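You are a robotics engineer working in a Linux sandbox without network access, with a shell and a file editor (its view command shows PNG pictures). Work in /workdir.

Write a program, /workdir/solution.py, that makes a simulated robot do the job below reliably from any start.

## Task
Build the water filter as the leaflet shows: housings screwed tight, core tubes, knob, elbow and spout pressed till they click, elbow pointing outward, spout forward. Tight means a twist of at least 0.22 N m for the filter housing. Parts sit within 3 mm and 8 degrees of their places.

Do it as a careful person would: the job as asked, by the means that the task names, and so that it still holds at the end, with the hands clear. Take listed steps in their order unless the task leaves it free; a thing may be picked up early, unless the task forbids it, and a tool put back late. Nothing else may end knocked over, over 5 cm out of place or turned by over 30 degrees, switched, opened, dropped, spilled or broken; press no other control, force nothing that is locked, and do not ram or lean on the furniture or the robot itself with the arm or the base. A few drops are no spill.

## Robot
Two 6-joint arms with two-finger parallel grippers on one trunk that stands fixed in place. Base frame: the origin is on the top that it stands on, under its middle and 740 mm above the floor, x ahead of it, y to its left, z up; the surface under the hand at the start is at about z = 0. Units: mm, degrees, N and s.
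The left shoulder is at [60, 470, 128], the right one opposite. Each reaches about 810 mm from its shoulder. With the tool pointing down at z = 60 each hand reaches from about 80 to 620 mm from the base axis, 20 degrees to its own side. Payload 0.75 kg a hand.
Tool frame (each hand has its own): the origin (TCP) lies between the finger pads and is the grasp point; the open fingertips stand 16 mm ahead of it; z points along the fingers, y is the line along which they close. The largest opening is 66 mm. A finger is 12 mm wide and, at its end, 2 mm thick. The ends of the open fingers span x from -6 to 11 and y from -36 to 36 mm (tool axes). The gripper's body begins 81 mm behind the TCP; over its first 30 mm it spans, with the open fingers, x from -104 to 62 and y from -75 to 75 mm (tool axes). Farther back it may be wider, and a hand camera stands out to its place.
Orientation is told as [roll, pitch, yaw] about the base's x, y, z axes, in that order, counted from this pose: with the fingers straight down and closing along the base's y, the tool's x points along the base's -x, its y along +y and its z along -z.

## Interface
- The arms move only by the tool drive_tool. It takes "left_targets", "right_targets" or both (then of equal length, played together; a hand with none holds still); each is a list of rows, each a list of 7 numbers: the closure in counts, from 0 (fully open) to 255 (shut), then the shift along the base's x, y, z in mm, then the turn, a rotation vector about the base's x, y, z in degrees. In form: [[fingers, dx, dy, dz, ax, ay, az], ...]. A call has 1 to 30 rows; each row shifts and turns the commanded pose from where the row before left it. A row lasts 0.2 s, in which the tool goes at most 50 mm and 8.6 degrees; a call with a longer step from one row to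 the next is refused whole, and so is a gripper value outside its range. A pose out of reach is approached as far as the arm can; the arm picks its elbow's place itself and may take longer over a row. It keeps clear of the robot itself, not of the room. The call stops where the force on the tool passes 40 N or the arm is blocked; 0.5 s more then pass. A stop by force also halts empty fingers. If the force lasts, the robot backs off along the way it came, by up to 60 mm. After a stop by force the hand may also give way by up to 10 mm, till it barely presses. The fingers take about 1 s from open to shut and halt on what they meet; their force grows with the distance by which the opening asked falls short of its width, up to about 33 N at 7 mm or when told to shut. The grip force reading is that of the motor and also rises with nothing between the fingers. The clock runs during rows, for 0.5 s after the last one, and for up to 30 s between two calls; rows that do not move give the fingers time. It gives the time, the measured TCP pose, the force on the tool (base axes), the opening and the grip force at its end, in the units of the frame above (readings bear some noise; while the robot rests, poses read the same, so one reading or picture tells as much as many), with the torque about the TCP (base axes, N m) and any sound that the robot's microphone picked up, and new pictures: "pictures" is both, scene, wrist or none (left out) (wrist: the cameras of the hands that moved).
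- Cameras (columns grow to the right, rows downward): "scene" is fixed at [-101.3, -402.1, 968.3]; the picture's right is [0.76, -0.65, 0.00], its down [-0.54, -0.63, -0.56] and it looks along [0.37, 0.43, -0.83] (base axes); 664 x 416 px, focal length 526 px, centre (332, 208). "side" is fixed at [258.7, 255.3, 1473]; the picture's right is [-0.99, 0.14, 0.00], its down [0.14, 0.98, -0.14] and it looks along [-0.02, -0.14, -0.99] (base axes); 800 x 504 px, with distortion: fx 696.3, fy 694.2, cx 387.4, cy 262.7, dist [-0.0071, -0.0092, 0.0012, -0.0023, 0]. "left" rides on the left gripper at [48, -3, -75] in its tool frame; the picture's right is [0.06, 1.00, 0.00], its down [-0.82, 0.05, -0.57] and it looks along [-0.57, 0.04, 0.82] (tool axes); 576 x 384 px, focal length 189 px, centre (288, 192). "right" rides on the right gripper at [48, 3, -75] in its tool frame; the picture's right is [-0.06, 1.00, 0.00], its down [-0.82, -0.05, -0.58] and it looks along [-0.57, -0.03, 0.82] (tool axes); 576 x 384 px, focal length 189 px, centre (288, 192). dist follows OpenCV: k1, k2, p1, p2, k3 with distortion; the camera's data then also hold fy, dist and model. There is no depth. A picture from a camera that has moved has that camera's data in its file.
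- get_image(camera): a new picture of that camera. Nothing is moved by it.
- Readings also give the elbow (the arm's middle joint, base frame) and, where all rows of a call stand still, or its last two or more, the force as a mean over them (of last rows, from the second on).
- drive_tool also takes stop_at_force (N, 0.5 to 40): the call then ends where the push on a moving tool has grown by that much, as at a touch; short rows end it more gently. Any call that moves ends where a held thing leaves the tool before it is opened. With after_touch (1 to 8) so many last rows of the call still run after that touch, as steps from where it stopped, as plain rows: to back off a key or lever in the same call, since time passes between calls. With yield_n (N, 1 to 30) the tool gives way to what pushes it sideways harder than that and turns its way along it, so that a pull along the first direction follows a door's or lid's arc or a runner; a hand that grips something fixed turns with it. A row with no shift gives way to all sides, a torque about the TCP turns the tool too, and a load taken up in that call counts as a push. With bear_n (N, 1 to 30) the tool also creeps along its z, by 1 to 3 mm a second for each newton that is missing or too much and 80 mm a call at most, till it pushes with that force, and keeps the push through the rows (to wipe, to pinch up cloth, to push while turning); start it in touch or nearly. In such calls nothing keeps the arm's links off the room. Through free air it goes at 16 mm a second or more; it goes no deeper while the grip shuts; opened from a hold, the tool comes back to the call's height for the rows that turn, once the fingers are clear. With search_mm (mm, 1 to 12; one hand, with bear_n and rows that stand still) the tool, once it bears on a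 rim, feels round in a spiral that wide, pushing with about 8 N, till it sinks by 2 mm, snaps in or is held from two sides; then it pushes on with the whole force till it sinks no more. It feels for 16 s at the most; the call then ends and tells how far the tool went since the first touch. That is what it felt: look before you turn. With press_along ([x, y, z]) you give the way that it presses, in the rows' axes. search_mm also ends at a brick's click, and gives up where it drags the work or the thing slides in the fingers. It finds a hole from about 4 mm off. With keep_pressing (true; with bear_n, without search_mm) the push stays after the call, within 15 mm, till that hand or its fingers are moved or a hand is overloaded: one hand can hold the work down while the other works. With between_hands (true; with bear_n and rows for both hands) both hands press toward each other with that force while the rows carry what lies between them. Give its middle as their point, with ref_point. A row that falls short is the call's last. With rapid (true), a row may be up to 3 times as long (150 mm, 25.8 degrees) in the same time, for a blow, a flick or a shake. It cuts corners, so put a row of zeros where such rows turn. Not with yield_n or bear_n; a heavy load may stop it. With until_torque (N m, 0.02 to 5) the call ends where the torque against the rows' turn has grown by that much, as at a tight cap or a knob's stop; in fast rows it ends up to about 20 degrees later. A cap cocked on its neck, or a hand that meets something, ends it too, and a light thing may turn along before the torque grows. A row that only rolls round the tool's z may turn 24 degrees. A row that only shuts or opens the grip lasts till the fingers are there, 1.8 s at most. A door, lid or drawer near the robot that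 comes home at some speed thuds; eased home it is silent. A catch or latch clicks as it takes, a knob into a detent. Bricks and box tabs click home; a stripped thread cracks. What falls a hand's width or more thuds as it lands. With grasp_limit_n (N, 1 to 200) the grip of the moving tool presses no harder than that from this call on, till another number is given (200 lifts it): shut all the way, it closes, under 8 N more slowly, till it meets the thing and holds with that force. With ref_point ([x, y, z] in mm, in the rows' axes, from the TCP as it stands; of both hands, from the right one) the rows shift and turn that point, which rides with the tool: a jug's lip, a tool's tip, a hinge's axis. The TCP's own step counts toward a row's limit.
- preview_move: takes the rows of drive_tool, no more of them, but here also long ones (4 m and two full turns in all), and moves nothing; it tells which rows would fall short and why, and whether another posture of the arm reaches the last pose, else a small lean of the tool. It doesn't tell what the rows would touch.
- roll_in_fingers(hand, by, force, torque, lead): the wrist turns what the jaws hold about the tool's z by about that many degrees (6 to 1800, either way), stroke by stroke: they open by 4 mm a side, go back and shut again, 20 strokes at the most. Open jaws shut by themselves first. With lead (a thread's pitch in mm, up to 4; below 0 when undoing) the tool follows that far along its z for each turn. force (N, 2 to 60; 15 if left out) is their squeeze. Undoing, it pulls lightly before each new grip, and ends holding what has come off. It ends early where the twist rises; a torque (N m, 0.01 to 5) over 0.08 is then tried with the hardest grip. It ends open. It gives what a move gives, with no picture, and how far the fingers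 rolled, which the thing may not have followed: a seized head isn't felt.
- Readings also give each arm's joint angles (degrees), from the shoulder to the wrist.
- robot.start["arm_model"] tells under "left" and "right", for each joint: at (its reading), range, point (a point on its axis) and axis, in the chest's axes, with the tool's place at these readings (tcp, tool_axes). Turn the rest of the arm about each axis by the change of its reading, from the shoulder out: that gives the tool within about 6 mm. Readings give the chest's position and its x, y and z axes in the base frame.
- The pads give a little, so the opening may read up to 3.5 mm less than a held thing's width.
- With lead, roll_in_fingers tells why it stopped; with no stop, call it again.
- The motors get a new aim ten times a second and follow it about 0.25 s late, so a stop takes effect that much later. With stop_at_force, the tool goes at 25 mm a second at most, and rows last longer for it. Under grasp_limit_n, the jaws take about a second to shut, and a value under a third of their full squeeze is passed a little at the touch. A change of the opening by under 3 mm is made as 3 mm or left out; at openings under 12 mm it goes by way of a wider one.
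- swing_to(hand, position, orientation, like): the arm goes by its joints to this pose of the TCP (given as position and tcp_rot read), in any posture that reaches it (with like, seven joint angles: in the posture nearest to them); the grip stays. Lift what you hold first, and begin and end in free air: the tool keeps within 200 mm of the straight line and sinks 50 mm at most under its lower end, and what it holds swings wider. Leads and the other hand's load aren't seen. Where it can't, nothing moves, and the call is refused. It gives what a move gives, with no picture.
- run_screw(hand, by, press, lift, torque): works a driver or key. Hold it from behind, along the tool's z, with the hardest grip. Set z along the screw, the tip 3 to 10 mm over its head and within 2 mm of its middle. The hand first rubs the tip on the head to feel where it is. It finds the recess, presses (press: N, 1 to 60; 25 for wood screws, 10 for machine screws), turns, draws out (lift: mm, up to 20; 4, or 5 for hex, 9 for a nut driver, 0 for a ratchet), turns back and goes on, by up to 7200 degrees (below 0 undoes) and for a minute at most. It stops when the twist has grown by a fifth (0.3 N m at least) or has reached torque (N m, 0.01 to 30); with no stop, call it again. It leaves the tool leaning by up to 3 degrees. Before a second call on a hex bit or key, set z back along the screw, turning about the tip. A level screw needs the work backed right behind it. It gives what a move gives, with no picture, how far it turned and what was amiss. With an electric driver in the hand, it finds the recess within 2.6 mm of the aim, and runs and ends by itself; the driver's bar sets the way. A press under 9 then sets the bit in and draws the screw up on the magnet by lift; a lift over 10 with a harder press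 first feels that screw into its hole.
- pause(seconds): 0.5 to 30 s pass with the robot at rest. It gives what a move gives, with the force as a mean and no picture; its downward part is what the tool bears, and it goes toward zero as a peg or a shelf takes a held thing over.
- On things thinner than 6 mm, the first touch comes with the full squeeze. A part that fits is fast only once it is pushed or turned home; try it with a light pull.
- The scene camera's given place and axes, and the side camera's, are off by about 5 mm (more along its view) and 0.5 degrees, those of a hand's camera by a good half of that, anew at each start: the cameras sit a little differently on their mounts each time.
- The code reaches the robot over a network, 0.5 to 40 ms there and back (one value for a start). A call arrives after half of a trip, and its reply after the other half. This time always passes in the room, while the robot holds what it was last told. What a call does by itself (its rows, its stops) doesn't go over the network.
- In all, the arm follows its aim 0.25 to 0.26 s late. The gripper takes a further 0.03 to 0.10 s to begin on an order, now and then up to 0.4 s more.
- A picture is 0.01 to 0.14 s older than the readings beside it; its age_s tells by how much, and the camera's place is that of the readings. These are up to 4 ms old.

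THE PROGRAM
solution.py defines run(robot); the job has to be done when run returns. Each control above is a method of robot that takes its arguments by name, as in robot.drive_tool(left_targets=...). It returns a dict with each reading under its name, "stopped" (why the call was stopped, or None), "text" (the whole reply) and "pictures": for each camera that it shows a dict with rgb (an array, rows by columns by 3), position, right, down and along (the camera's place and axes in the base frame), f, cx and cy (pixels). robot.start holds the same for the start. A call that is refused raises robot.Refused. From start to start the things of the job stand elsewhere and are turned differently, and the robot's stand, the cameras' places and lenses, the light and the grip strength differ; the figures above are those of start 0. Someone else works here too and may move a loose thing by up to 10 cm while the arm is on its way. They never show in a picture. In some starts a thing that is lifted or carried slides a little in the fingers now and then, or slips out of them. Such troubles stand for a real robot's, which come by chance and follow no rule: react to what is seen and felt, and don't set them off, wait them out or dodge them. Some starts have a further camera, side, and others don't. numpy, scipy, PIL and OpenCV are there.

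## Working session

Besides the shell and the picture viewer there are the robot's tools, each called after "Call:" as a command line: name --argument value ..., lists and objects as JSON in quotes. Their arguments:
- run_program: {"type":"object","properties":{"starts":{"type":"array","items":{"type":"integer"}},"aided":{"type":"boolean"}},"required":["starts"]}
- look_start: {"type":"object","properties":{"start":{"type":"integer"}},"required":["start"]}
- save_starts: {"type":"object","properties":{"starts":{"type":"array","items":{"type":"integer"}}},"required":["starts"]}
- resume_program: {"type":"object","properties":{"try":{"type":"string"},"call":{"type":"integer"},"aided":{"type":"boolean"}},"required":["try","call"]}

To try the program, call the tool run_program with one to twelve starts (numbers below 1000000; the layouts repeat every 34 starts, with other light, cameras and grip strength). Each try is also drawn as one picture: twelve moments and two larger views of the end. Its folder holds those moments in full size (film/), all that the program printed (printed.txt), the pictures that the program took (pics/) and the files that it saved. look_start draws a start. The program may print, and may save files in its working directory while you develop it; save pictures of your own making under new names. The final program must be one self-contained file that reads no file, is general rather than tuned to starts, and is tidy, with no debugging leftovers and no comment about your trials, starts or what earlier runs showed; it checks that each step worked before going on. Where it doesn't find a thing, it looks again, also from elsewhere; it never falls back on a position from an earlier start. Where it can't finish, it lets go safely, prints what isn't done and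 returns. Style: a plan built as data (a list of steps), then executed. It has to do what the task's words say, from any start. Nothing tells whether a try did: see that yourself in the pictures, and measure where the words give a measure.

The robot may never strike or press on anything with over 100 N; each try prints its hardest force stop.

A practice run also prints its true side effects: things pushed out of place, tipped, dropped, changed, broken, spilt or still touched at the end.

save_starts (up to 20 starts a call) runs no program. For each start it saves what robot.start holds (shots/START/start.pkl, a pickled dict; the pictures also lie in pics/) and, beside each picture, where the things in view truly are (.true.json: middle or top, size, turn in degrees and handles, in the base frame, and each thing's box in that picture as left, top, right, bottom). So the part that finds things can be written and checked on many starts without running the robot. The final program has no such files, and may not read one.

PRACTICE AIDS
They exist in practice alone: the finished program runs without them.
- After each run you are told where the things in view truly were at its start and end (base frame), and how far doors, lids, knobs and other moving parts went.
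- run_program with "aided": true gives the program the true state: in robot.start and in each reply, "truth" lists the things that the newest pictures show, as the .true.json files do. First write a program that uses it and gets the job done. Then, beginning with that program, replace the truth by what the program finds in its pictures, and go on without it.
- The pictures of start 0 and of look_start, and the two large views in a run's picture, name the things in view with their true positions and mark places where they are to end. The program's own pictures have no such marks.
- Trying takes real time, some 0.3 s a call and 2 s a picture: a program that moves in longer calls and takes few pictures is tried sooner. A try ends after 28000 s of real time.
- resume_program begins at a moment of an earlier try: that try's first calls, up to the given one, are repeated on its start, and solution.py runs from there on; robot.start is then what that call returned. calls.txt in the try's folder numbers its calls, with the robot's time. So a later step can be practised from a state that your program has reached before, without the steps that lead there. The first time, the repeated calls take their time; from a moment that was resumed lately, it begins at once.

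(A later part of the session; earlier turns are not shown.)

```bash
cd /workdir && wc -l src/*.py && cat src/head.py src/kin.py src/shapes.py src/parts.py
```

```text
  215 src/arm.py
   35 src/dev.py
   39 src/dev0.py
   51 src/dv.py
  185 src/find.py
    8 src/head.py
  192 src/job.py
  130 src/kin.py
  120 src/parts.py
  223 src/place.py
  164 src/plan.py
  165 src/shapes.py
   93 src/sight.py
   18 src/steps.py
  185 src/view.py
 1823 total
"""Builds the water filter with two arms, guided by the hand cameras."""
import copy
import itertools
from dataclasses import dataclass, field

import cv2
import numpy as np
from scipy.spatial.transform import Rotation

# ---------------------------------------------------------------- geometry (mm and degrees)

HANDS = ("left", "right")
EX, EY, EZ = np.eye(3)
TOOL_DOWN = np.diag([-1.0, 1.0, -1.0])


def unit(v):
    v = np.asarray(v, float)
    return v / max(np.linalg.norm(v), 1e-12)


def rot(vector):
    """Rotation matrix of a rotation vector in radians."""
    x, y, z = vector
    angle = np.sqrt(x * x + y * y + z * z)
    if angle < 1e-12:
        return np.eye(3)
    k = np.array([[0, -z, y], [z, 0, -x], [-y, x, 0]]) / angle
    return np.eye(3) + np.sin(angle) * k + (1 - np.cos(angle)) * (k @ k)


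def turn(axis, degrees):
    return rot(unit(axis) * np.radians(degrees))


def rotvec(matrix):
    return Rotation.from_matrix(matrix).as_rotvec()


def pose(R=np.eye(3), p=(0, 0, 0)):
    T = np.eye(4)
    T[:3, :3], T[:3, 3] = R, p
    return T


def at(x, y, z=0.0):
    return pose(p=(x, y, z))


def spun(degrees):
    return pose(turn(EZ, degrees))


def inv(T):
    return pose(T[:3, :3].T, -T[:3, :3].T @ T[:3, 3])


def apply(T, points):
    return np.asarray(points, float) @ T[:3, :3].T + T[:3, 3]


def wrap(degrees):
    return (degrees + 180.0) % 360.0 - 180.0


def angle(a, b):
    return np.degrees(np.arccos(np.clip(unit(a) @ unit(b), -1, 1)))


def heading(v):
    return np.degrees(np.arctan2(v[1], v[0]))


def nudged(T, x, about=(0, 0, 0)):
    """T shifted by x[:3] and turned by x[3:] (base axes) about one of its own points."""
    R, point = rot(np.radians(x[3:])), apply(T, about)
    return pose(R @ T[:3, :3], R @ (T[:3, 3] - point) + point + x[:3])


def difference(A, B, about=(0, 0, 0)):
    """The nudge that takes B to A."""
    return np.r_[apply(A, about) - apply(B, about), np.degrees(rotvec(A[:3, :3] @ B[:3, :3].T))]


def hand_pose(p, azimuth=0.0, tilt=0.0, spin=0.0):
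    """A tool pose: fingers down, then leant by tilt so that they point toward the azimuth."""
    return pose(turn(EZ, azimuth) @ turn(EY, -tilt) @ TOOL_DOWN @ turn(EZ, spin), p)


class Kinematics:
    """Closed-form model of one arm. Joint angles are in degrees, with the right arm's signs."""

    def __init__(self, start, hand):
        model = start["arm_model"][hand]
        points = np.array(model["point"], float)
        self.sign = np.array([1, 1, 1, 1, 1, 1.0]) if hand == "right" else np.array([-1, 1, 1, -1, 1, -1.0])
        self.shoulder = points[1] + np.round(start["chest position"])
        self.upper = np.linalg.norm(points[3] - points[1])
        self.fore = np.linalg.norm(points[5] - points[3])
        self.hand = np.linalg.norm(np.array(model["tcp"]) - points[5])
        up, angles = points[3] - points[1], model["at"]
        self.crank = np.degrees(np.arctan2(up @ turn(EZ, angles[0] * self.sign[0]) @ EX, up[2])) - angles[1]
        self.limits = np.sort(np.delete(np.array(model["range"], float), 2, 0) * self.sign[:, None], axis=1)

    def chain(self, q):
        """Tool pose, and a point on each joint's axis with that axis."""
        yaw = turn(EZ, q[0])
        elbow = self.shoulder + yaw @ turn(EY, q[1] + self.crank) @ EZ * self.upper
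        fore = yaw @ turn(EY, q[1] + q[2]) @ turn(EZ, q[3])
        wrist = elbow + fore[:, 2] * self.fore
        R = fore @ turn(EY, q[4]) @ turn(EZ, q[5])
        points = np.array([self.shoulder, self.shoulder, elbow, wrist, wrist, wrist])
        axes = np.array([EZ, yaw[:, 1], yaw[:, 1], fore[:, 2], fore[:, 1], R[:, 2]])
        return pose(R, wrist + R[:, 2] * self.hand), points, axes

    def forward(self, q):
        return self.chain(q)[0]

    def jacobian(self, q):
        """Tool motion (mm and radians) for each radian of each joint."""
        T, points, axes = self.chain(q)
        return np.vstack([np.cross(axes, T[:3, 3] - points).T, axes.T])

    def inverse(self, T):
        """Elbow-up joint angles for one or many tool poses; beyond the arm's length, those of a straight arm."""
        R = T[..., :3, :3]
        d = T[..., :3, 3] - R[..., 2] * self.hand - self.shoulder
        c = np.clip((np.sum(d * d, -1) - self.upper ** 2 - self.fore ** 2) / (2 * self.upper * self.fore), -1, 1)
        bend, yaw = np.arccos(c), np.arctan2(d[..., 1], d[..., 0])
        lean = np.arctan2(np.hypot(d[..., 0], d[..., 1]), d[..., 2])
        lean = lean - np.arctan2(self.fore * np.sin(bend), self.upper + self.fore * c)
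        pitch = lean + bend
        z = np.stack([np.sin(pitch) * np.cos(yaw), np.sin(pitch) * np.sin(yaw), np.cos(pitch)], -1)
        y = np.stack([-np.sin(yaw), np.cos(yaw), 0 * yaw], -1)
        W = np.stack([np.cross(y, z), y, z], -2) @ R
        q = np.stack([yaw, lean, bend, np.arctan2(W[..., 1, 2], W[..., 0, 2]), np.arccos(np.clip(W[..., 2, 2], -1, 1)),
                      np.arctan2(W[..., 2, 1], -W[..., 2, 0])], -1)
        return np.degrees(q) + self.crank * np.array([0, -1, 1, 0, 0, 0])


# ---------------------------------------------------------------- solids and bodies

class Tube:
    """A cylinder along its frame's z, hollow if bore > 0. Colours are relative to the table's."""

    def __init__(self, radius, z0, z1, colour, bore=0.0, frame=np.eye(4), inside=None, side=None, edges=True):
        self.radius, self.z0, self.z1, self.bore, self.frame, self.edges = radius, z0, z1, bore, frame, edges
        self.colour = np.array(colour, float)
        self.side = self.colour if side is None else np.array(side, float)
        self.inside = 0.3 * self.colour if inside is None else np.array(inside, float)
        self.centre = apply(frame, (0, 0, (z0 + z1) / 2))
        self.reach = np.hypot(radius, (z1 - z0) / 2)
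        self.back = inv(frame)

    def cast(self, o, d):
        """Distance, colour and normal where each ray first meets the solid."""
        n = len(d)
        best, colour, normal = np.full(n, np.inf), np.zeros((n, 3)), np.zeros((n, 3))
        a = d[:, 0] ** 2 + d[:, 1] ** 2 + 1e-12
        b = o[0] * d[:, 0] + o[1] * d[:, 1]
        for r, way, tint in ((self.radius, -1, self.side), (self.bore, 1, self.inside)):
            if r > 0:
                root = b * b - a * (o[0] ** 2 + o[1] ** 2 - r * r)
                t = (-b + way * np.sqrt(np.maximum(root, 0))) / a
                z = o[2] + t * d[:, 2]
                hit = (root > 0) & (t > 0) & (z >= self.z0) & (z <= self.z1) & (t < best)
                best[hit], colour[hit] = t[hit], tint
                normal[hit, :2] = -way * (o[:2] + t[hit, None] * d[hit, :2]) / r
        if not self.z0 <= o[2] <= self.z1:
            z, up = (self.z1, 1) if o[2] > self.z1 else (self.z0, -1)
            t = (z - o[2]) / np.where(np.abs(d[:, 2]) < 1e-9, 1e-9, d[:, 2])
            r = np.hypot(o[0] + t * d[:, 0], o[1] + t * d[:, 1])
            hit = (t > 0) & (r <= self.radius) & (r >= self.bore) & (t < best)
            best[hit], colour[hit], normal[hit] = t[hit], self.colour, (0, 0, up)
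        return best, colour, normal

    def outline(self, eye, step):
        """Points on the solid's possible edges as seen from eye, with the edges' directions."""
        points, ways = [], []
        for r in (self.radius, self.bore):
            if r > 0:
                a = np.linspace(0, 2 * np.pi, int(np.clip(2 * np.pi * r / step, 10, 90)), endpoint=False)
                for z in (self.z0, self.z1):
                    points.append(np.c_[r * np.cos(a), r * np.sin(a), np.full(len(a), z)])
                    ways.append(np.c_[-np.sin(a), np.cos(a), 0 * a])
        far, count = np.hypot(eye[0], eye[1]), int(np.clip((self.z1 - self.z0) / step, 0, 50))
        if far > self.radius and count:
            z = self.z0 + (np.arange(count) + 0.5) / count * (self.z1 - self.z0)
            for way in (-1, 1):
                a = np.arctan2(eye[1], eye[0]) + way * np.arccos(self.radius / far)
                points.append(np.c_[np.full(count, self.radius * np.cos(a)), np.full(count, self.radius * np.sin(a)), z])
                ways.append(np.tile(EZ, (count, 1)))
        return np.vstack(points), np.vstack(ways)

    def gap(self, p):
        """Distance of points from the solid; below zero inside. Only a thin ring counts as hollow."""
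        r = np.hypot(p[:, 0], p[:, 1])
        across = np.maximum(r - self.radius, self.bore - r) if self.bore > 4 * (self.z1 - self.z0) else r - self.radius
        out = np.c_[across, np.maximum(self.z0 - p[:, 2], p[:, 2] - self.z1)]
        return np.linalg.norm(np.maximum(out, 0), axis=1) + np.minimum(out.max(1), 0)


class Box:
    """A block between two corners of its frame."""

    def __init__(self, low, high, colour, frame=np.eye(4), edges=True):
        self.low, self.high, self.colour = np.array(low, float), np.array(high, float), np.array(colour, float)
        self.frame, self.back, self.edges = frame, inv(frame), edges
        self.centre = apply(frame, (self.low + self.high) / 2)
        self.reach = np.linalg.norm(self.high - self.low) / 2

    def cast(self, o, d):
        d = np.where(np.abs(d) < 1e-9, 1e-9, d)
        a, b = (self.low - o) / d, (self.high - o) / d
        near = np.minimum(a, b)
        t, face = near.max(1), near.argmax(1)
        t = np.where((t > 0) & (t <= np.maximum(a, b).min(1)), t, np.inf)
        return t, np.tile(self.colour, (len(d), 1)), -np.eye(3)[face] * np.sign(d)

    def outline(self, eye, step):
        points, ways = [], []
        for axis in range(3):
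            count = int(min((self.high[axis] - self.low[axis]) / step, 60))
            for first in (self.low, self.high):
                for second in (self.low, self.high):
                    p = np.tile(first, (count, 1))
                    p[:, axis - 1] = second[axis - 1]
                    p[:, axis] = np.linspace(self.low[axis], self.high[axis], 2 * count + 1)[1::2]
                    points.append(p)
                    ways.append(np.tile(np.eye(3)[axis], (count, 1)))
        return np.vstack(points), np.vstack(ways)

    def gap(self, p):
        out = np.maximum(self.low - p, p - self.high)
        return np.linalg.norm(np.maximum(out, 0), axis=1) + np.minimum(out.max(1), 0)


def rod(a, b, radius, colour):
    """A solid cylinder from a to b."""
    z = unit(np.subtract(b, a))
    x = unit(np.cross(EY if abs(z[1]) < 0.9 else EX, z))
    return Tube(radius, 0, np.linalg.norm(np.subtract(b, a)), colour, frame=pose(np.c_[x, np.cross(z, x), z], a))


class Body:
    """A rigid thing made of solids, with its pose T in the robot's base frame."""

    def __init__(self, name, solids, T=None):
        self.name, self.solids, self.T = name, solids, T
        self.centre = np.mean([s.centre for s in solids], axis=0)
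        self.reach = max(np.linalg.norm(s.centre - self.centre) + s.reach for s in solids)

    def moved(self, T):
        other = copy.copy(self)
        other.T = T
        return other

    def outline(self, eye, step):
        """Edge points and directions in the body's frame, and the solid that each belongs to."""
        eye = apply(inv(self.T), eye)
        points, ways, owner = [], [], []
        for index, solid in enumerate(self.solids):
            if solid.edges:
                near = apply(solid.back, eye)
                p, w = solid.outline(near, step * max(np.linalg.norm(eye - solid.centre), 40))
                points.append(apply(solid.frame, p))
                ways.append(w @ solid.frame[:3, :3].T)
                owner.append(np.full(len(p), index))
        return np.vstack(points), np.vstack(ways), np.concatenate(owner)

    def gap(self, points, within=1e4):
        """Distance of points from the body; it is exact only where it is less than within."""
        local, least = apply(inv(self.T), points), np.full(len(points), 1e4)
        for solid in self.solids:
            away = local - solid.centre
            near = np.flatnonzero(np.einsum("ij,ij->i", away, away) < (solid.reach + within) ** 2)
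            if len(near):
                least[near] = np.minimum(least[near], solid.gap(apply(solid.back, local[near])))
        return least


def cast(bodies, eye, rays):
    """Distance, shaded colour and index of the body that each ray meets first; -1 is the table."""
    depth = np.where(rays[:, 2] < -1e-3, eye[2] / np.maximum(-rays[:, 2], 1e-3), 1e5)
    colour, who = np.ones((len(rays), 3)), np.full(len(rays), -1)

    def grazing(centre, reach, among):
        to = centre - eye
        along = rays[among] @ to
        return among[(to @ to - along ** 2 < reach ** 2) & (along > -reach)]

    for index, body in enumerate(bodies):
        near = grazing(apply(body.T, body.centre), body.reach, np.arange(len(rays)))
        for solid in body.solids if len(near) else ():
            some = grazing(apply(body.T, solid.centre), solid.reach, near)
            if len(some):
                F = body.T @ solid.frame
                t, tint, normal = solid.cast((eye - F[:3, 3]) @ F[:3, :3], rays[some] @ F[:3, :3])
                hit = np.isfinite(t) & ((t < depth[some]) | (who[some] < 0))
                some = some[hit]
                depth[some], who[some] = t[hit], index
                colour[some] = tint[hit] * (0.64 + 0.36 * np.clip(normal[hit] @ F[2, :3], -0.4, 1))[:, None]
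    return depth, colour, who


# ---------------------------------------------------------------- the filter's parts

WHITE, GREY, BLACK, CHROME = (1.44, 1.4, 1.36), (0.84, 0.84, 0.87), (0.3, 0.3, 0.32), (0.7, 0.7, 0.72)
BLUE, GREEN, RED, YELLOW = (0.32, 0.55, 1.05), (0.45, 0.9, 0.57), (1.15, 0.39, 0.36), (1.3, 1.02, 0.34)
ORANGE, WOOD, GLASS = (1.28, 0.58, 0.32), (1.05, 0.8, 0.55), (0.7, 0.81, 0.88)

BASE_TOP, BOSS_TOP, PORT_TOP, PIN_TOP, TUBE_TOP = 29.0, 44.9, 58.0, 39.5, 137.0
BOSSES = {"sediment": (-85.0, 18.3), "carbon": (0.0, 18.3), "mineral": (85.0, 18.3)}
INLET, OUTLET, PIN = (-142.8, 18.3), (142.8, 18.3), (-142.6, -37.7)
RACK_TOP, RACK_PEG = 8.0, (45.0, 105.0)
RACK_RINGS = [(-42.4, y, 16.0) for y in (-95.0, 0.0, 95.0)]
RACK_TUBES = [(45.0, y, RACK_TOP) for y in (-110.0, -55.0, 0.0)]


def is_shiny(solid):
    return np.array_equal(solid.colour, CHROME)


def base_solids():
    solids = [Box((-163.6, -61.4, 3), (163.6, 61.4, BASE_TOP), WHITE)]
    for x, y in BOSSES.values():
        solids += [Tube(23.25, BASE_TOP, BOSS_TOP, WHITE, 19.45, at(x, y), inside=(0.5,) * 3, side=(1.8, 1.75, 1.7)),
                   Tube(11.1, BASE_TOP, BOSS_TOP, GREY, 5.3, at(x, y), side=(0.45,) * 3),
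                   Tube(19.45, BASE_TOP, BASE_TOP + 0.2, BLACK, 0, at(x, y), edges=False)]
    for x, y in (INLET, OUTLET):
        solids += [Tube(13.3, BASE_TOP, PORT_TOP, GREY, 8.4, at(x, y)),
                   Tube(8.4, BASE_TOP, BASE_TOP + 0.2, BLACK, 0, at(x, y), edges=False)]
    for x, colour in ((0.0, BLACK), (85.0, GREEN)):
        solids.append(Box((x - 31.8, -49.6, BASE_TOP), (x + 31.8, -27.8, BASE_TOP + 0.1), colour))
    return solids + [Tube(3, BASE_TOP, PIN_TOP, GREY, 0, at(*PIN), edges=False)]


def rack_solids():
    solids = [Box((-80.3, -139.8, 0), (80.3, 139.8, RACK_TOP), WOOD),
              Tube(12.7, RACK_TOP, 17, WOOD, 0, at(*RACK_PEG))]
    for x, y, z in RACK_RINGS:
        solids += [Box((x - 33, y + d - 3, RACK_TOP), (x + 33, y + d + 3, z), WOOD) for d in (-12, 12)]
    return solids + [Tube(11.8, RACK_TOP, 26, WOOD, 6.4, at(x, y)) for x, y, _ in RACK_TUBES]


def leaflet_solids():
    return [Box((0, -215, -4), (305, 215, 0), WHITE, pose(turn(EY, -58), (0, 0, 5))),
            Box((10, -215, 0), (170, 215, 4), WHITE, edges=False)]


def cartridge_solids(colour):
    return [Tube(18.3, 0, 70, colour, 5.8)] + [Tube(18.5, z, z + 3.5, GREY, 18.3) for z in (2.5, 64)]


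def spout_solids():
    bends = [(0, 0, 18), (0, 0, 98), (4.5, 0, 109), (14, 0, 116), (36.5, 0, 117), (48.5, 0, 107), (50, 0, 96)]
    return [Tube(16.9, 0, 18, CHROME)] + [rod(a, b, 4.7, CHROME) for a, b in zip(bends, bends[1:])]


def lying(length, radius):
    return pose(turn(EY, 90), (-length / 2, 0, radius))


def upturned(length):
    return pose(turn(EX, 180), (0, 0, length))


def spout_lying(side):
    return pose(turn(EY, 97) @ turn(EZ, 90 * side), (-55, 0, 18.5))


@dataclass
class Grip:
    """A pinch across a part's axis. Tilts are those of the fingers from that axis; depth is how far the tips overlap."""
    height: float
    width: float
    depth: float
    tilts: tuple
    cost: float = 0.0
    aside: float = 0.0


@dataclass
class Kind:
    """A sort of part: its shape about its own z, how it may rest on a top, and how it is held."""
    name: str
    solids: list
    colour: tuple
    rests: list
    grips: list
    round: bool = True
    grasps: object = field(default=None, repr=False)


UPRIGHT = np.eye(4)
STEEP, ACROSS = (0, 10, -10, 20, -20, 30, -30, 40, -40, 50, -50), (30, -30, 45, -45, 60, -60, 75, -75, 90, -90)

KINDS = {kind.name: kind for kind in [
    Kind("ring", [Tube(29, 0, 5, ORANGE, 23.8)], ORANGE, [UPRIGHT], [Grip(2.5, 6, 2.5, STEEP[:3], aside=aside) for aside in (26.4, -26.4)]),
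    Kind("tube", [Tube(4.9, 0, 108, GREY)], GREY, [lying(108, 5)],
         [Grip(66, 10, 16, (0, 10, 20, 30)), Grip(70, 10, 3, ACROSS, 3)]),
    *[Kind(name + " cartridge", cartridge_solids(colour), colour, [UPRIGHT, lying(70, 18.5)],
           [Grip(55, 37, 14, STEEP), Grip(45, 37, 10, ACROSS, 3)])
      for name, colour in (("white", WHITE), ("black", BLACK), ("green", GREEN))],
    Kind("disc", [Tube(21, 0, 3.6, BLUE, 5.4), Tube(11, 3.6, 16, BLUE, 5.4)], BLUE, [UPRIGHT],
         [Grip(11, 22, 5, STEEP), Grip(12, 22, 4, STEEP, 0.5)]),
    Kind("housing", [Tube(28.2, 0, 16, WHITE, 24), Tube(26.1, 16, 108, GLASS), Tube(28.2, 108, 116, WHITE)], GLASS,
         [lying(116, 28.5), UPRIGHT], [Grip(111, 57, 14, STEEP[:7]), Grip(72, 52.4, 12, ACROSS, 1)]),
    *[Kind(name, [Tube(7.8, 0, 17.5, colour)], colour, [UPRIGHT, lying(18, 8)],
           [Grip(13, 16, 5, STEEP), Grip(14, 16, 3.5, STEEP, 0.5), Grip(13, 16, 3, ACROSS, 3)])
      for name, colour in (("strainer", YELLOW), ("valve", RED))],
    Kind("knob", [Tube(13.1, 0, 15.5, BLACK)], BLACK, [UPRIGHT], [Grip(10, 26, 6, STEEP), Grip(11, 26, 4.5, STEEP, 0.5)]),
    Kind("elbow", [Tube(17.4, 0, 12.5, WHITE), Tube(10.7, 12.5, 25.2, WHITE), rod((0, 0, 19.6), (33, 0, 19.6), 3.4, WHITE)],
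         WHITE, [UPRIGHT], [Grip(8, 35, 5, STEEP), Grip(9, 35, 3.5, STEEP, 0.5)], round=False),
    Kind("spout", spout_solids(), CHROME, [spout_lying(1), spout_lying(-1), UPRIGHT],
         [Grip(85, 9.5, 16, STEEP[:9]), *[Grip(height, 9.5, 8, ACROSS, 2) for height in (45, 60, 75)]], round=False),
]}


class Part(Body):
    def __init__(self, kind, T=None):
        super().__init__(kind.name, kind.solids, T)
        self.kind, self.seat = kind, None
```

```bash
cd /workdir && cat src/view.py src/arm.py
```

```text
# ---------------------------------------------------------------- pictures and edge fitting

def camera_pose(picture):
    axes = np.array([picture["right"], picture["down"], picture["along"]], float).T
    return pose(Rotation.from_matrix(axes).as_matrix(), picture["position"])


class View:
    """A picture without distortion, scaled so that the table is (1, 1, 1), with its camera's pose T."""

    def __init__(self, picture, T=None, white=(1.0, 1.0, 1.0)):
        self.f, self.middle = float(picture["f"]), np.array([picture["cx"], picture["cy"]], float) - 0.5
        self.T = camera_pose(picture) if T is None else T
        rgb = np.ascontiguousarray(picture["rgb"])
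        if picture.get("dist") is not None:
            lens = np.array([[self.f, 0, self.middle[0]], [0, picture.get("fy", self.f), self.middle[1]], [0, 0, 1]])
            square = lens.copy()
            square[1, 1] = self.f
            rgb = cv2.undistort(rgb, lens, np.array(picture["dist"], float), None, square)
        self.white = np.array(white, np.float32)
        self.image = cv2.GaussianBlur(rgb.astype(np.float32), (0, 0), 0.6) / self.white
        self.usable = np.zeros(rgb.shape[:2], np.uint8)
        self.usable[2:-2, 2:-2] = 1

    @property
    def eye(self):
        return self.T[:3, 3]

    def balance(self, white):
        self.image, self.white = self.image * (self.white / white).astype(np.float32), np.array(white, np.float32)

    def blurred(self, pixels):
        other = copy.copy(self)
        other.image = cv2.GaussianBlur(self.image, (0, 0), pixels)
        return other

    def textured(self):
        """The picture with a fourth channel, which is 1 where it is smooth and 0.7 where it is not."""
        grey = self.image.mean(-1)
        broad = cv2.GaussianBlur(grey, (0, 0), 2.5)
        detail = np.abs(cv2.GaussianBlur(grey, (0, 0), 0.7) - broad) / np.maximum(broad, 0.5)
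        return np.dstack([self.image, 1 - np.minimum(6 * cv2.GaussianBlur(detail, (0, 0), 1.5), 0.3)])

    def pixels(self, local):
        return self.middle + self.f * local[..., :2] / np.maximum(local[..., 2:], 1.0)

    def project(self, points):
        return self.pixels((np.asarray(points, float) - self.eye) @ self.T[:3, :3])

    def rays(self, pixels):
        d = np.c_[(pixels - self.middle) / self.f, np.ones(len(pixels))] @ self.T[:3, :3].T
        return d / np.linalg.norm(d, axis=1, keepdims=True)

    def on_plane(self, pixels, z):
        d = self.rays(np.atleast_2d(np.asarray(pixels, float)))
        return self.eye + d * ((z - self.eye[2]) / np.minimum(d[:, 2:], -1e-3))

    def sees(self, pixels):
        h, w = self.usable.shape
        u, v = np.rint(np.clip(pixels[..., 0], 0, w - 1)), np.rint(np.clip(pixels[..., 1], 0, h - 1))
        return self.usable[v.astype(int), u.astype(int)] > 0

    def colours(self, pixels):
        flat = np.clip(pixels.reshape(-1, 2), -5, 5000).astype(np.float32)
        grid = np.zeros((-(-max(len(flat), 1) // 1024) * 1024, 2), np.float32)
        grid[:len(flat)] = flat
        out = cv2.remap(self.image, grid.reshape(-1, 1024, 2), None, cv2.INTER_LINEAR, borderMode=cv2.BORDER_REPLICATE)
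        return out.reshape(-1, 3)[:len(flat)].reshape(*pixels.shape[:-1], 3)


def peaks(profiles, shifts, preference=1.0):
    """Place and height of the best peak of each column; the rows are half a pixel apart."""
    inner = profiles[1:-1]
    worth = np.minimum(inner, 2.0) * ((inner >= profiles[:-2]) & (inner > profiles[2:])) * preference
    row, column = worth.argmax(0) + 1, np.arange(profiles.shape[1])
    a, b, c = (profiles[row + k, column] for k in (-1, 0, 1))
    return shifts[row] + 0.25 * np.clip((a - c) / np.minimum(a - 2 * b + c, -1e-6), -1, 1), b * (worth.max(0) > 0)


class Edges:
    """The edges of one body that a view should show, with the change of colour expected across each."""

    def __init__(self, view, body, others=(), spacing=2.5, stride=1.0):
        self.view, self.body, self.stride = view, body, stride
        points, ways, owner = body.outline(view.eye, spacing / view.f)
        world = apply(body.T, points)
        pixels = view.project(world)
        along = view.project(world + 0.2 * ways @ body.T[:3, :3].T) - pixels
        keep = view.sees(pixels) & ((world - view.eye) @ view.T[:3, 2] > 15) & (np.abs(along).sum(1) > 1e-4)
        points, owner, world, pixels, along = points[keep], owner[keep], world[keep], pixels[keep], along[keep]
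        normal = np.c_[-along[:, 1], along[:, 0]] / np.linalg.norm(along, axis=1, keepdims=True)
        n, scene = len(points), [body, *others]
        offsets = np.array([-0.1, 0.1, -1.3, 1.3])[:, None, None]
        depth, colour, who = cast(scene, view.eye, view.rays((pixels + offsets * normal).reshape(-1, 2)))
        depth, colour, who = depth.reshape(4, n), np.minimum(colour, 255 / view.white).reshape(4, n, 3), who.reshape(4, n)
        far = np.linalg.norm(world - view.eye, axis=1)
        radius = np.array([getattr(s, "radius", 0.0) for s in body.solids])[owner]
        slack = 1.0 + 0.004 * far + 1.3 * np.sqrt(0.2 * radius * far / view.f)
        mine = ((np.abs(depth[:2] - far) < slack) & (who[:2] == 0)).any(0) & (depth[:2].min(0) > far - slack)
        fine, change = colour[1] - colour[0], colour[3] - colour[2]
        size = np.linalg.norm(change, axis=1)
        plain = (size > 0.17) & (np.sum(fine * change, axis=1) > 0.4 * size ** 2)
        rim = (who[0] != who[1]) | (np.abs(depth[0] - depth[1]) > 2 * slack + 2)
        shiny = np.array([is_shiny(solid) for solid in body.solids])[owner]
        vague = rim & (shiny | ((size < 0.4) & (np.ptp(change, axis=1) < 0.12) & (colour[2].min(1) > 0.6)))
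        size[vague], change[vague] = 0.25, 0.25 / np.sqrt(3)
        normal[vague & (depth[1] < depth[0])] *= -1
        keep = mine & (vague | (plain & ~shiny))
        self.points, self.normal, self.owner, self.size = points[keep], normal[keep], owner[keep], size[keep]
        self.change, self.unknown = change[keep] / size[keep, None], vague[keep]
        self.found, self.weight = pixels[keep], np.zeros(keep.sum())

    def __len__(self):
        return len(self.points)

    def strength(self, pixels):
        """How well the picture shows the expected step at these pixels (edges on the last axis but one)."""
        beyond = self.view.colours(pixels + self.stride * self.normal)
        step = beyond - self.view.colours(pixels - self.stride * self.normal)
        signed = np.sum(step * self.change, axis=-1)
        signed -= 0.5 * np.linalg.norm(step - signed[..., None] * self.change, axis=-1)
        if self.unknown.any():
            some = self.unknown
            outside = pixels[..., some, None, :] + self.normal[some, None] * (self.stride + np.array([[1.2], [2.6]]))
            rough = np.linalg.norm(self.view.colours(outside) - beyond[..., some, None, :], axis=-1).max(-1)
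            signed[..., some] = np.linalg.norm(step[..., some, :], axis=-1) - 0.02 - rough
        return signed / (0.1 + 0.3 * self.size) * self.view.sees(pixels)

    def support(self, poses):
        """Share of the edges that the picture shows, for each of several poses of the body."""
        if not len(self):
            return np.zeros(len(poses))
        poses = inv(self.view.T) @ np.asarray(poses)
        local = self.points @ poses[:, :3, :3].transpose(0, 2, 1) + poses[:, None, :3, 3]
        return np.clip(self.strength(self.view.pixels(local)), -0.3, 1).mean(1)

    def match(self, T, width):
        """Look across each edge for its place in the picture, with the body at T."""
        if not len(self):
            return
        pixels = self.view.project(apply(T, self.points))
        shifts = np.arange(-width - 0.5, width + 0.75, 0.5)
        profile = self.strength(pixels + shifts[:, None, None] * self.normal)
        shift, height = peaks(profile, shifts, np.exp(-0.5 * (shifts[1:-1, None] / width) ** 2))
        self.found, self.weight = pixels + shift[:, None] * self.normal, np.clip((height - 0.15) / 0.6, 0, 1)

    def misses(self, T, camera=None):
        """Pixel distance of each matched edge from the model's, with the body at T."""
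        relative = inv(self.view.T if camera is None else camera) @ T
        return np.sum((self.view.pixels(apply(relative, self.points)) - self.found) * self.normal, axis=1)

    def agreement(self, T, slack):
        return float(np.sum(np.minimum(2 * self.weight, 1) * (np.abs(self.misses(T)) < slack)))


def solve(misses, weights, x, prior, scale, rounds=3):
    """Robust Gauss-Newton: make misses(x) small, with x known to within prior of zero."""
    x, known = np.array(x, float), np.diag(1.0 / np.asarray(prior, float) ** 2)
    steps = np.diag(np.minimum(np.asarray(prior, float), 1.0) * 1e-3)
    r = misses(x)
    J = np.array([(misses(x + s) - r) / s.sum() for s in steps]).T
    for _ in range(rounds):
        w = weights / (1 + (r / scale) ** 2) ** 2
        information = (J.T * w) @ J + known
        change = -np.linalg.solve(information, J.T @ (w * r) + known @ x)
        x, r = x + change, r + J @ change
    return x, information


def fit(views, body, others, prior, begin=None, widths=(4, 2.5, 1.5, 1.5), place=None, slack=1.0):
    """Refine a body's pose on the edges in the views. Returns the pose, and the count of edges that agree and in all."""
    place = place or (lambda x: nudged(body.T, x, body.centre))
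    x = np.zeros(len(prior)) if begin is None else begin
    for turn_index, width in enumerate(widths):
        if turn_index != len(widths) - 1:
            sets = [e for e in (Edges(v, body.moved(place(x)), others) for v in views) if len(e)]
        if not sets:
            return body.T, 0.0, 0
        for edges in sets:
            edges.match(place(x), width)
        x, _ = solve(lambda y: np.concatenate([e.misses(place(y)) for e in sets]),
                     np.concatenate([e.weight for e in sets]), x, prior, 0.6 * width, 4)
    return place(x), sum(e.agreement(place(x), slack) for e in sets), sum(len(e) for e in sets)


# ---------------------------------------------------------------- the arms

PAD_X, FINGERTIP, FULL_OPENING = 3.0, 16.0, 66.0
STIFFNESS = np.array([90.0, 165.0, 180.0, 22.0, 55.0, 12.0])
JITTER = np.array([0.08, 0.1, 0.1, 0.12, 0.12, 0.12])
LOWEST, HIGHEST = np.array([-170, -98, 24, -110, 12, -166]), np.array([170, 66, 170, 110, 121, 166])


class Interrupted(Exception):
    """The robot ended a move early."""


def hand_spheres(opening):
    """Spheres (x, y, z, radius) in the tool frame that cover the fingers and then the hand."""
    finger = []
    for z in (15.0, 10.0, 3.0, -6.0, -18.0, -33.0, -50.0, -68.0):
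        back = min(FINGERTIP - z, 66) / 66
        radius = 1.0 + 4.0 * back
        for x in np.linspace(-0.5 - 21 * back, 7.4 + 12 * back, 3):
            finger += [(x, opening / 2 + y, z, radius) for y in (radius + 5 * back ** 2, 1 + 25 * back)]
    finger = np.array(finger)
    bar = [(x, y, -92, 23) for x in (-8, 8) for y in (-60, -40, -20, 0, 20, 40, 60)]
    rest = [(54, 0, -83, 25), (-92, 0, -120, 36), (-55, 0, -125, 22), (0, 0, -130, 42), (0, 0, -165, 42), (0, 0, -200, 45)]
    return np.vstack([finger, finger * (1, -1, 1, 1), bar, rest])


def reading(reply, hand):
    return pose(Rotation.from_euler("xyz", reply[hand + "_tcp_rot"], degrees=True).as_matrix() @ TOOL_DOWN,
                reply[hand + "_position"])


class Arm:
    """Moves one soft arm to true poses: it allows for the joints' offsets, sag and friction, and learns the latter."""

    def __init__(self, robot, hand):
        self.robot, self.hand, self.reply = robot, hand, robot.start
        self.kin = Kinematics(robot.start, hand)
        self.side = np.sign(self.kin.shoulder[1])
        self.offset, self.learnt = np.zeros(6), {1: np.zeros(6), -1: np.zeros(6)}
        self.aim = reading(robot.start, hand)
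        self.mount = inv(self.aim) @ camera_pose(robot.start["pictures"][hand])
        self.closure, self.heard = 0.0, ""
        self.part, self.grip, self.pinch, self.carried = None, None, None, None

    @property
    def q(self):
        return self.kin.inverse(reading(self.reply, self.hand)) + self.offset

    @property
    def T(self):
        return self.kin.forward(self.q)

    @property
    def width(self):
        return self.reply[self.hand + "_width"]

    def allows(self, q):
        return np.all((q - self.offset > LOWEST) & (q - self.offset < HIGHEST), axis=-1)

    def body(self):
        """The moving links, as they stand."""
        q = self.q
        T, points, _ = self.kin.chain(q)
        knee = self.kin.shoulder + turn(EZ, q[0]) @ turn(EY, q[1]) @ EZ * 300
        solids = [rod(points[0], knee, 25, BLACK), rod(knee, points[2], 42, BLACK), rod(points[2], points[3], 34, BLACK),
                  Tube(44, -235, -111, BLACK, 0, T), Box((-30, -80, -111), (64, 80, -50), BLACK, T),
                  Box((-125, -28, -150), (-30, 28, -88), BLACK, T), Box((-14, -50, -50), (18, 50, 18), BLACK, T)]
        return Body(self.hand + " arm", solids, np.eye(4))

    def lag(self, q, way):
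        """How far each joint's command has to lead to move it that way (+1 or -1), or to hold it (0)."""
        lever = self.kin.upper * np.sin(np.radians(q[1] + self.kin.crank)) + self.kin.fore * np.sin(np.radians(q[1] + q[2]))
        up = np.array([0.11, 0.6 - 0.0018 * lever, 0.1, 0.21, 0.17, 0.18]) + self.learnt[1]
        down = np.array([-0.11, -0.45 - 0.0041 * lever, -0.75, -0.21, -0.3, -0.18]) + self.learnt[-1]
        return (up + down) / 2 + way * (up - down) / 2

    def learn(self, way, before):
        """Correct the friction bands from where a free move came to rest."""
        q = self.q
        lag = self.kin.inverse(self.aim) + self.offset - q
        moved = way * (q - before) > 0.15
        beyond = np.maximum(lag - self.lag(q, 1), 0) + np.minimum(lag - self.lag(q, -1), 0)
        error = np.clip(np.where(moved, lag - self.lag(q, way), beyond), -1.5, 1.5)
        gain = np.where(np.abs(error) > 0.4, 0.7, 0.35)
        for edge in (1, -1):
            self.learnt[edge] += error * gain * np.where(np.where(moved, way, np.sign(beyond)) == edge, 1.0, 0.4)

    def note(self, reply):
        self.reply = reply
        self.heard += "".join(line for line in reply["text"].split("\n") if line.startswith("heard"))
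        told = [l for l in reply["text"].split("\n") if not l.startswith(("left", "right", "chest", "t:", "stops so", "picture"))]  # dbg
        if told: trace("TOLD", *told)  # dbg
        if "commanded pose is now the measured one" in reply["text"]:
            self.aim = reading(reply, self.hand)
        return reply

    def play(self, commands, picture=False, still=0, **options):
        """Send joint commands as rows, and then some rows that stand still."""
        rows, aim = [], self.aim
        for q in commands:
            T = self.kin.forward(q - self.offset)
            step, aim = difference(T, aim), T
            count = int(max(np.linalg.norm(step[:3]) / 48, np.linalg.norm(step[3:]) / 8.4)) + 1
            rows += [[self.closure, *(step / count).tolist()]] * count
        rows += [[self.closure] + [0.0] * 6] * still
        for first in range(0, len(rows), 30):
            some = rows[first:first + 30]
            shown = "wrist" if picture and first + 30 >= len(rows) else "none"
            for row in some:
                self.aim = nudged(self.aim, np.array(row[1:]))
            reply = self.note(self.robot.drive_tool(**{self.hand + "_targets": some}, pictures=shown, **options))
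            if reply["stopped"] or "out of reach" in reply["text"]:
                raise Interrupted(reply["stopped"] or "out of reach")

    def swing(self, T):
        """Go by the joints to a pose as it is read, which also makes the commanded pose known."""
        angles = Rotation.from_matrix(T[:3, :3] @ TOOL_DOWN).as_euler("xyz", degrees=True)
        self.aim = T
        self.note(self.robot.swing_to(hand=self.hand, position=T[:3, 3].tolist(), orientation=angles.tolist()))

    def follow(self, path, picture=False, free=True, **options):
        """Pass through joint poses, taking up each joint's friction before it has to move or turn back."""
        commands, last, way, turned_at = [], self.q, np.zeros(6), self.q
        for index, q in enumerate(path):
            change = q - last
            ahead = path[min(index + 2, len(path) - 1)] - last
            new = np.where(np.abs(change) > 0.08, np.sign(change), np.where(np.abs(ahead) > 0.12, np.sign(ahead), way))
            if index == 0 or new[1] != way[1]:
                commands.append(last + self.lag(last, new))
            turned_at = np.where(new != way, last, turned_at)
            commands.append(q + self.lag(q, new))
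            last, way = q, new
        self.play(commands, picture, still=int(picture), **options)
        if free:
            self.learn(way, turned_at)

    def line(self, goal, step=20.0, start=None):
        """Joint poses along the straight way to a tool pose."""
        T = self.T if start is None else start
        change = difference(goal, T)
        count = int(max(np.linalg.norm(change[:3]) / step, np.linalg.norm(change[3:]) / 7)) + 1
        return [self.kin.inverse(nudged(T, change * k / count)) for k in range(1, count + 1)]

    def nudge(self, goal, point, tolerance, free=True):
        """One small step toward a tool pose, with the joints that bring a point of the tool there most surely."""
        q, T = self.q, self.T
        J = np.radians(self.kin.jacobian(q))
        J = np.vstack([J[:3] + np.cross(J[3:].T, T[:3, :3] @ point).T, np.degrees(J[3:])]) / tolerance[:, None]
        wanted, options = difference(goal, T, point) / tolerance, []
        for chosen in itertools.product((0, 1), repeat=6):
            A = J * chosen
            change = np.linalg.solve(A.T @ A + 0.05 * np.eye(6), A.T @ wanted)
            options.append((np.sum((A @ change - wanted) ** 2) + 0.6 * np.sum((A * JITTER) ** 2) + 1e3 * (not any(chosen)), change))
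        change = min(options, key=lambda option: option[0])[1]
        way = np.sign(change) * (np.abs(change) > 1e-6)
        self.play([q + self.lag(q, way), q + change + self.lag(q, way)])
        if free:
            self.learn(way, q)

    def settle(self, goal, point=(0, 0, 0), across=0.6, height=1.5, lean=0.8, tries=5):
        """Nudge until a point of the tool is where the goal has it. Returns the distance that is left sideways."""
        tolerance = np.array([across, across, height, lean, lean, 2 * lean])
        for attempt in range(tries + 1):
            error = difference(goal, self.T, point)
            trace("settle", attempt, error)  # dbg
            scaled = error / tolerance / (1 + 0.15 * attempt)
            if attempt == tries or max(np.hypot(*scaled[:2]), np.abs(scaled[2:]).max()) < 1:
                return np.hypot(*error[:2])
            self.nudge(goal, point, tolerance)

    def push(self, goal, force, point=(0, 0, 0), rows=4):
        """Lean toward a tool pose and beyond it, so that a point of the tool would press there with a force (N, base axes)."""
        start, q = self.q, self.kin.inverse(goal)
        torque = self.kin.jacobian(q).T @ np.r_[force, np.cross(goal[:3, :3] @ point, force)] / 1000
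        change = q + np.degrees(torque / STIFFNESS) - start
        lead = self.lag(q, np.clip(change / 0.3, -1, 1))
        now = self.kin.inverse(self.aim) + self.offset - lead - start
        done = np.clip(now @ change / max(change @ change, 1e-6), 0, 1)
        self.play([start + lead + change * share for share in np.linspace(done, 1, rows + 1)], still=1)

    def relax(self):
        """Let the arm rest where it is, pressing on nothing."""
        self.play([self.q + self.lag(self.q, 0)])

    def open_to(self, opening):
        """Set the opening for the rows to come."""
        self.closure = float(np.clip(255 * (1 - opening / FULL_OPENING), 0, 255))

    def fingers(self, opening, picture=False):
        self.open_to(opening)
        self.play([], picture, still=2)

    def rub(self, point, reach):
        """Zigzag a point of the tool over a patch with the waist and the wrist, while it goes on pressing."""
        q, middle = self.q, self.kin.inverse(self.aim) + self.offset
        J = np.radians(self.kin.jacobian(q))
        levers = np.linalg.norm((J[:3] + np.cross(J[3:].T, self.T[:3, :3] @ point).T)[:2], axis=0)
        middle[0] = q[0] + self.lag(q, 0)[0]
        commands = np.tile(middle, (int(11 * reach) + 2, 1))
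        commands[:-2, 0] += np.linspace(-1, 1, len(commands) - 2) * (reach / levers[0] + 0.15)
        commands[:-2, 4] += np.resize([1, 1, 0, -1, -1, 0], len(commands) - 2) * (reach / max(levers[4], 2) + 0.45)
        self.play(commands)

    def roll(self, degrees, pace, **options):
        """Turn the tool about its own z by so many degrees a row. Returns whether a torque stopped it."""
        count = int(abs(degrees) / pace) + 1
        row = [self.closure, 0.0, 0.0, 0.0, *(self.aim[:3, 2] * degrees / count).tolist()]
        self.aim = self.aim @ spun(degrees)
        return bool(self.note(self.robot.drive_tool(**{self.hand + "_targets": [row] * count}, **options))["stopped"])

    def twist(self):
        """The torque with which the tool turns something about its z."""
        return -float(np.dot(self.reply[self.hand + "_wrist_torque"], self.T[:3, 2]))
```

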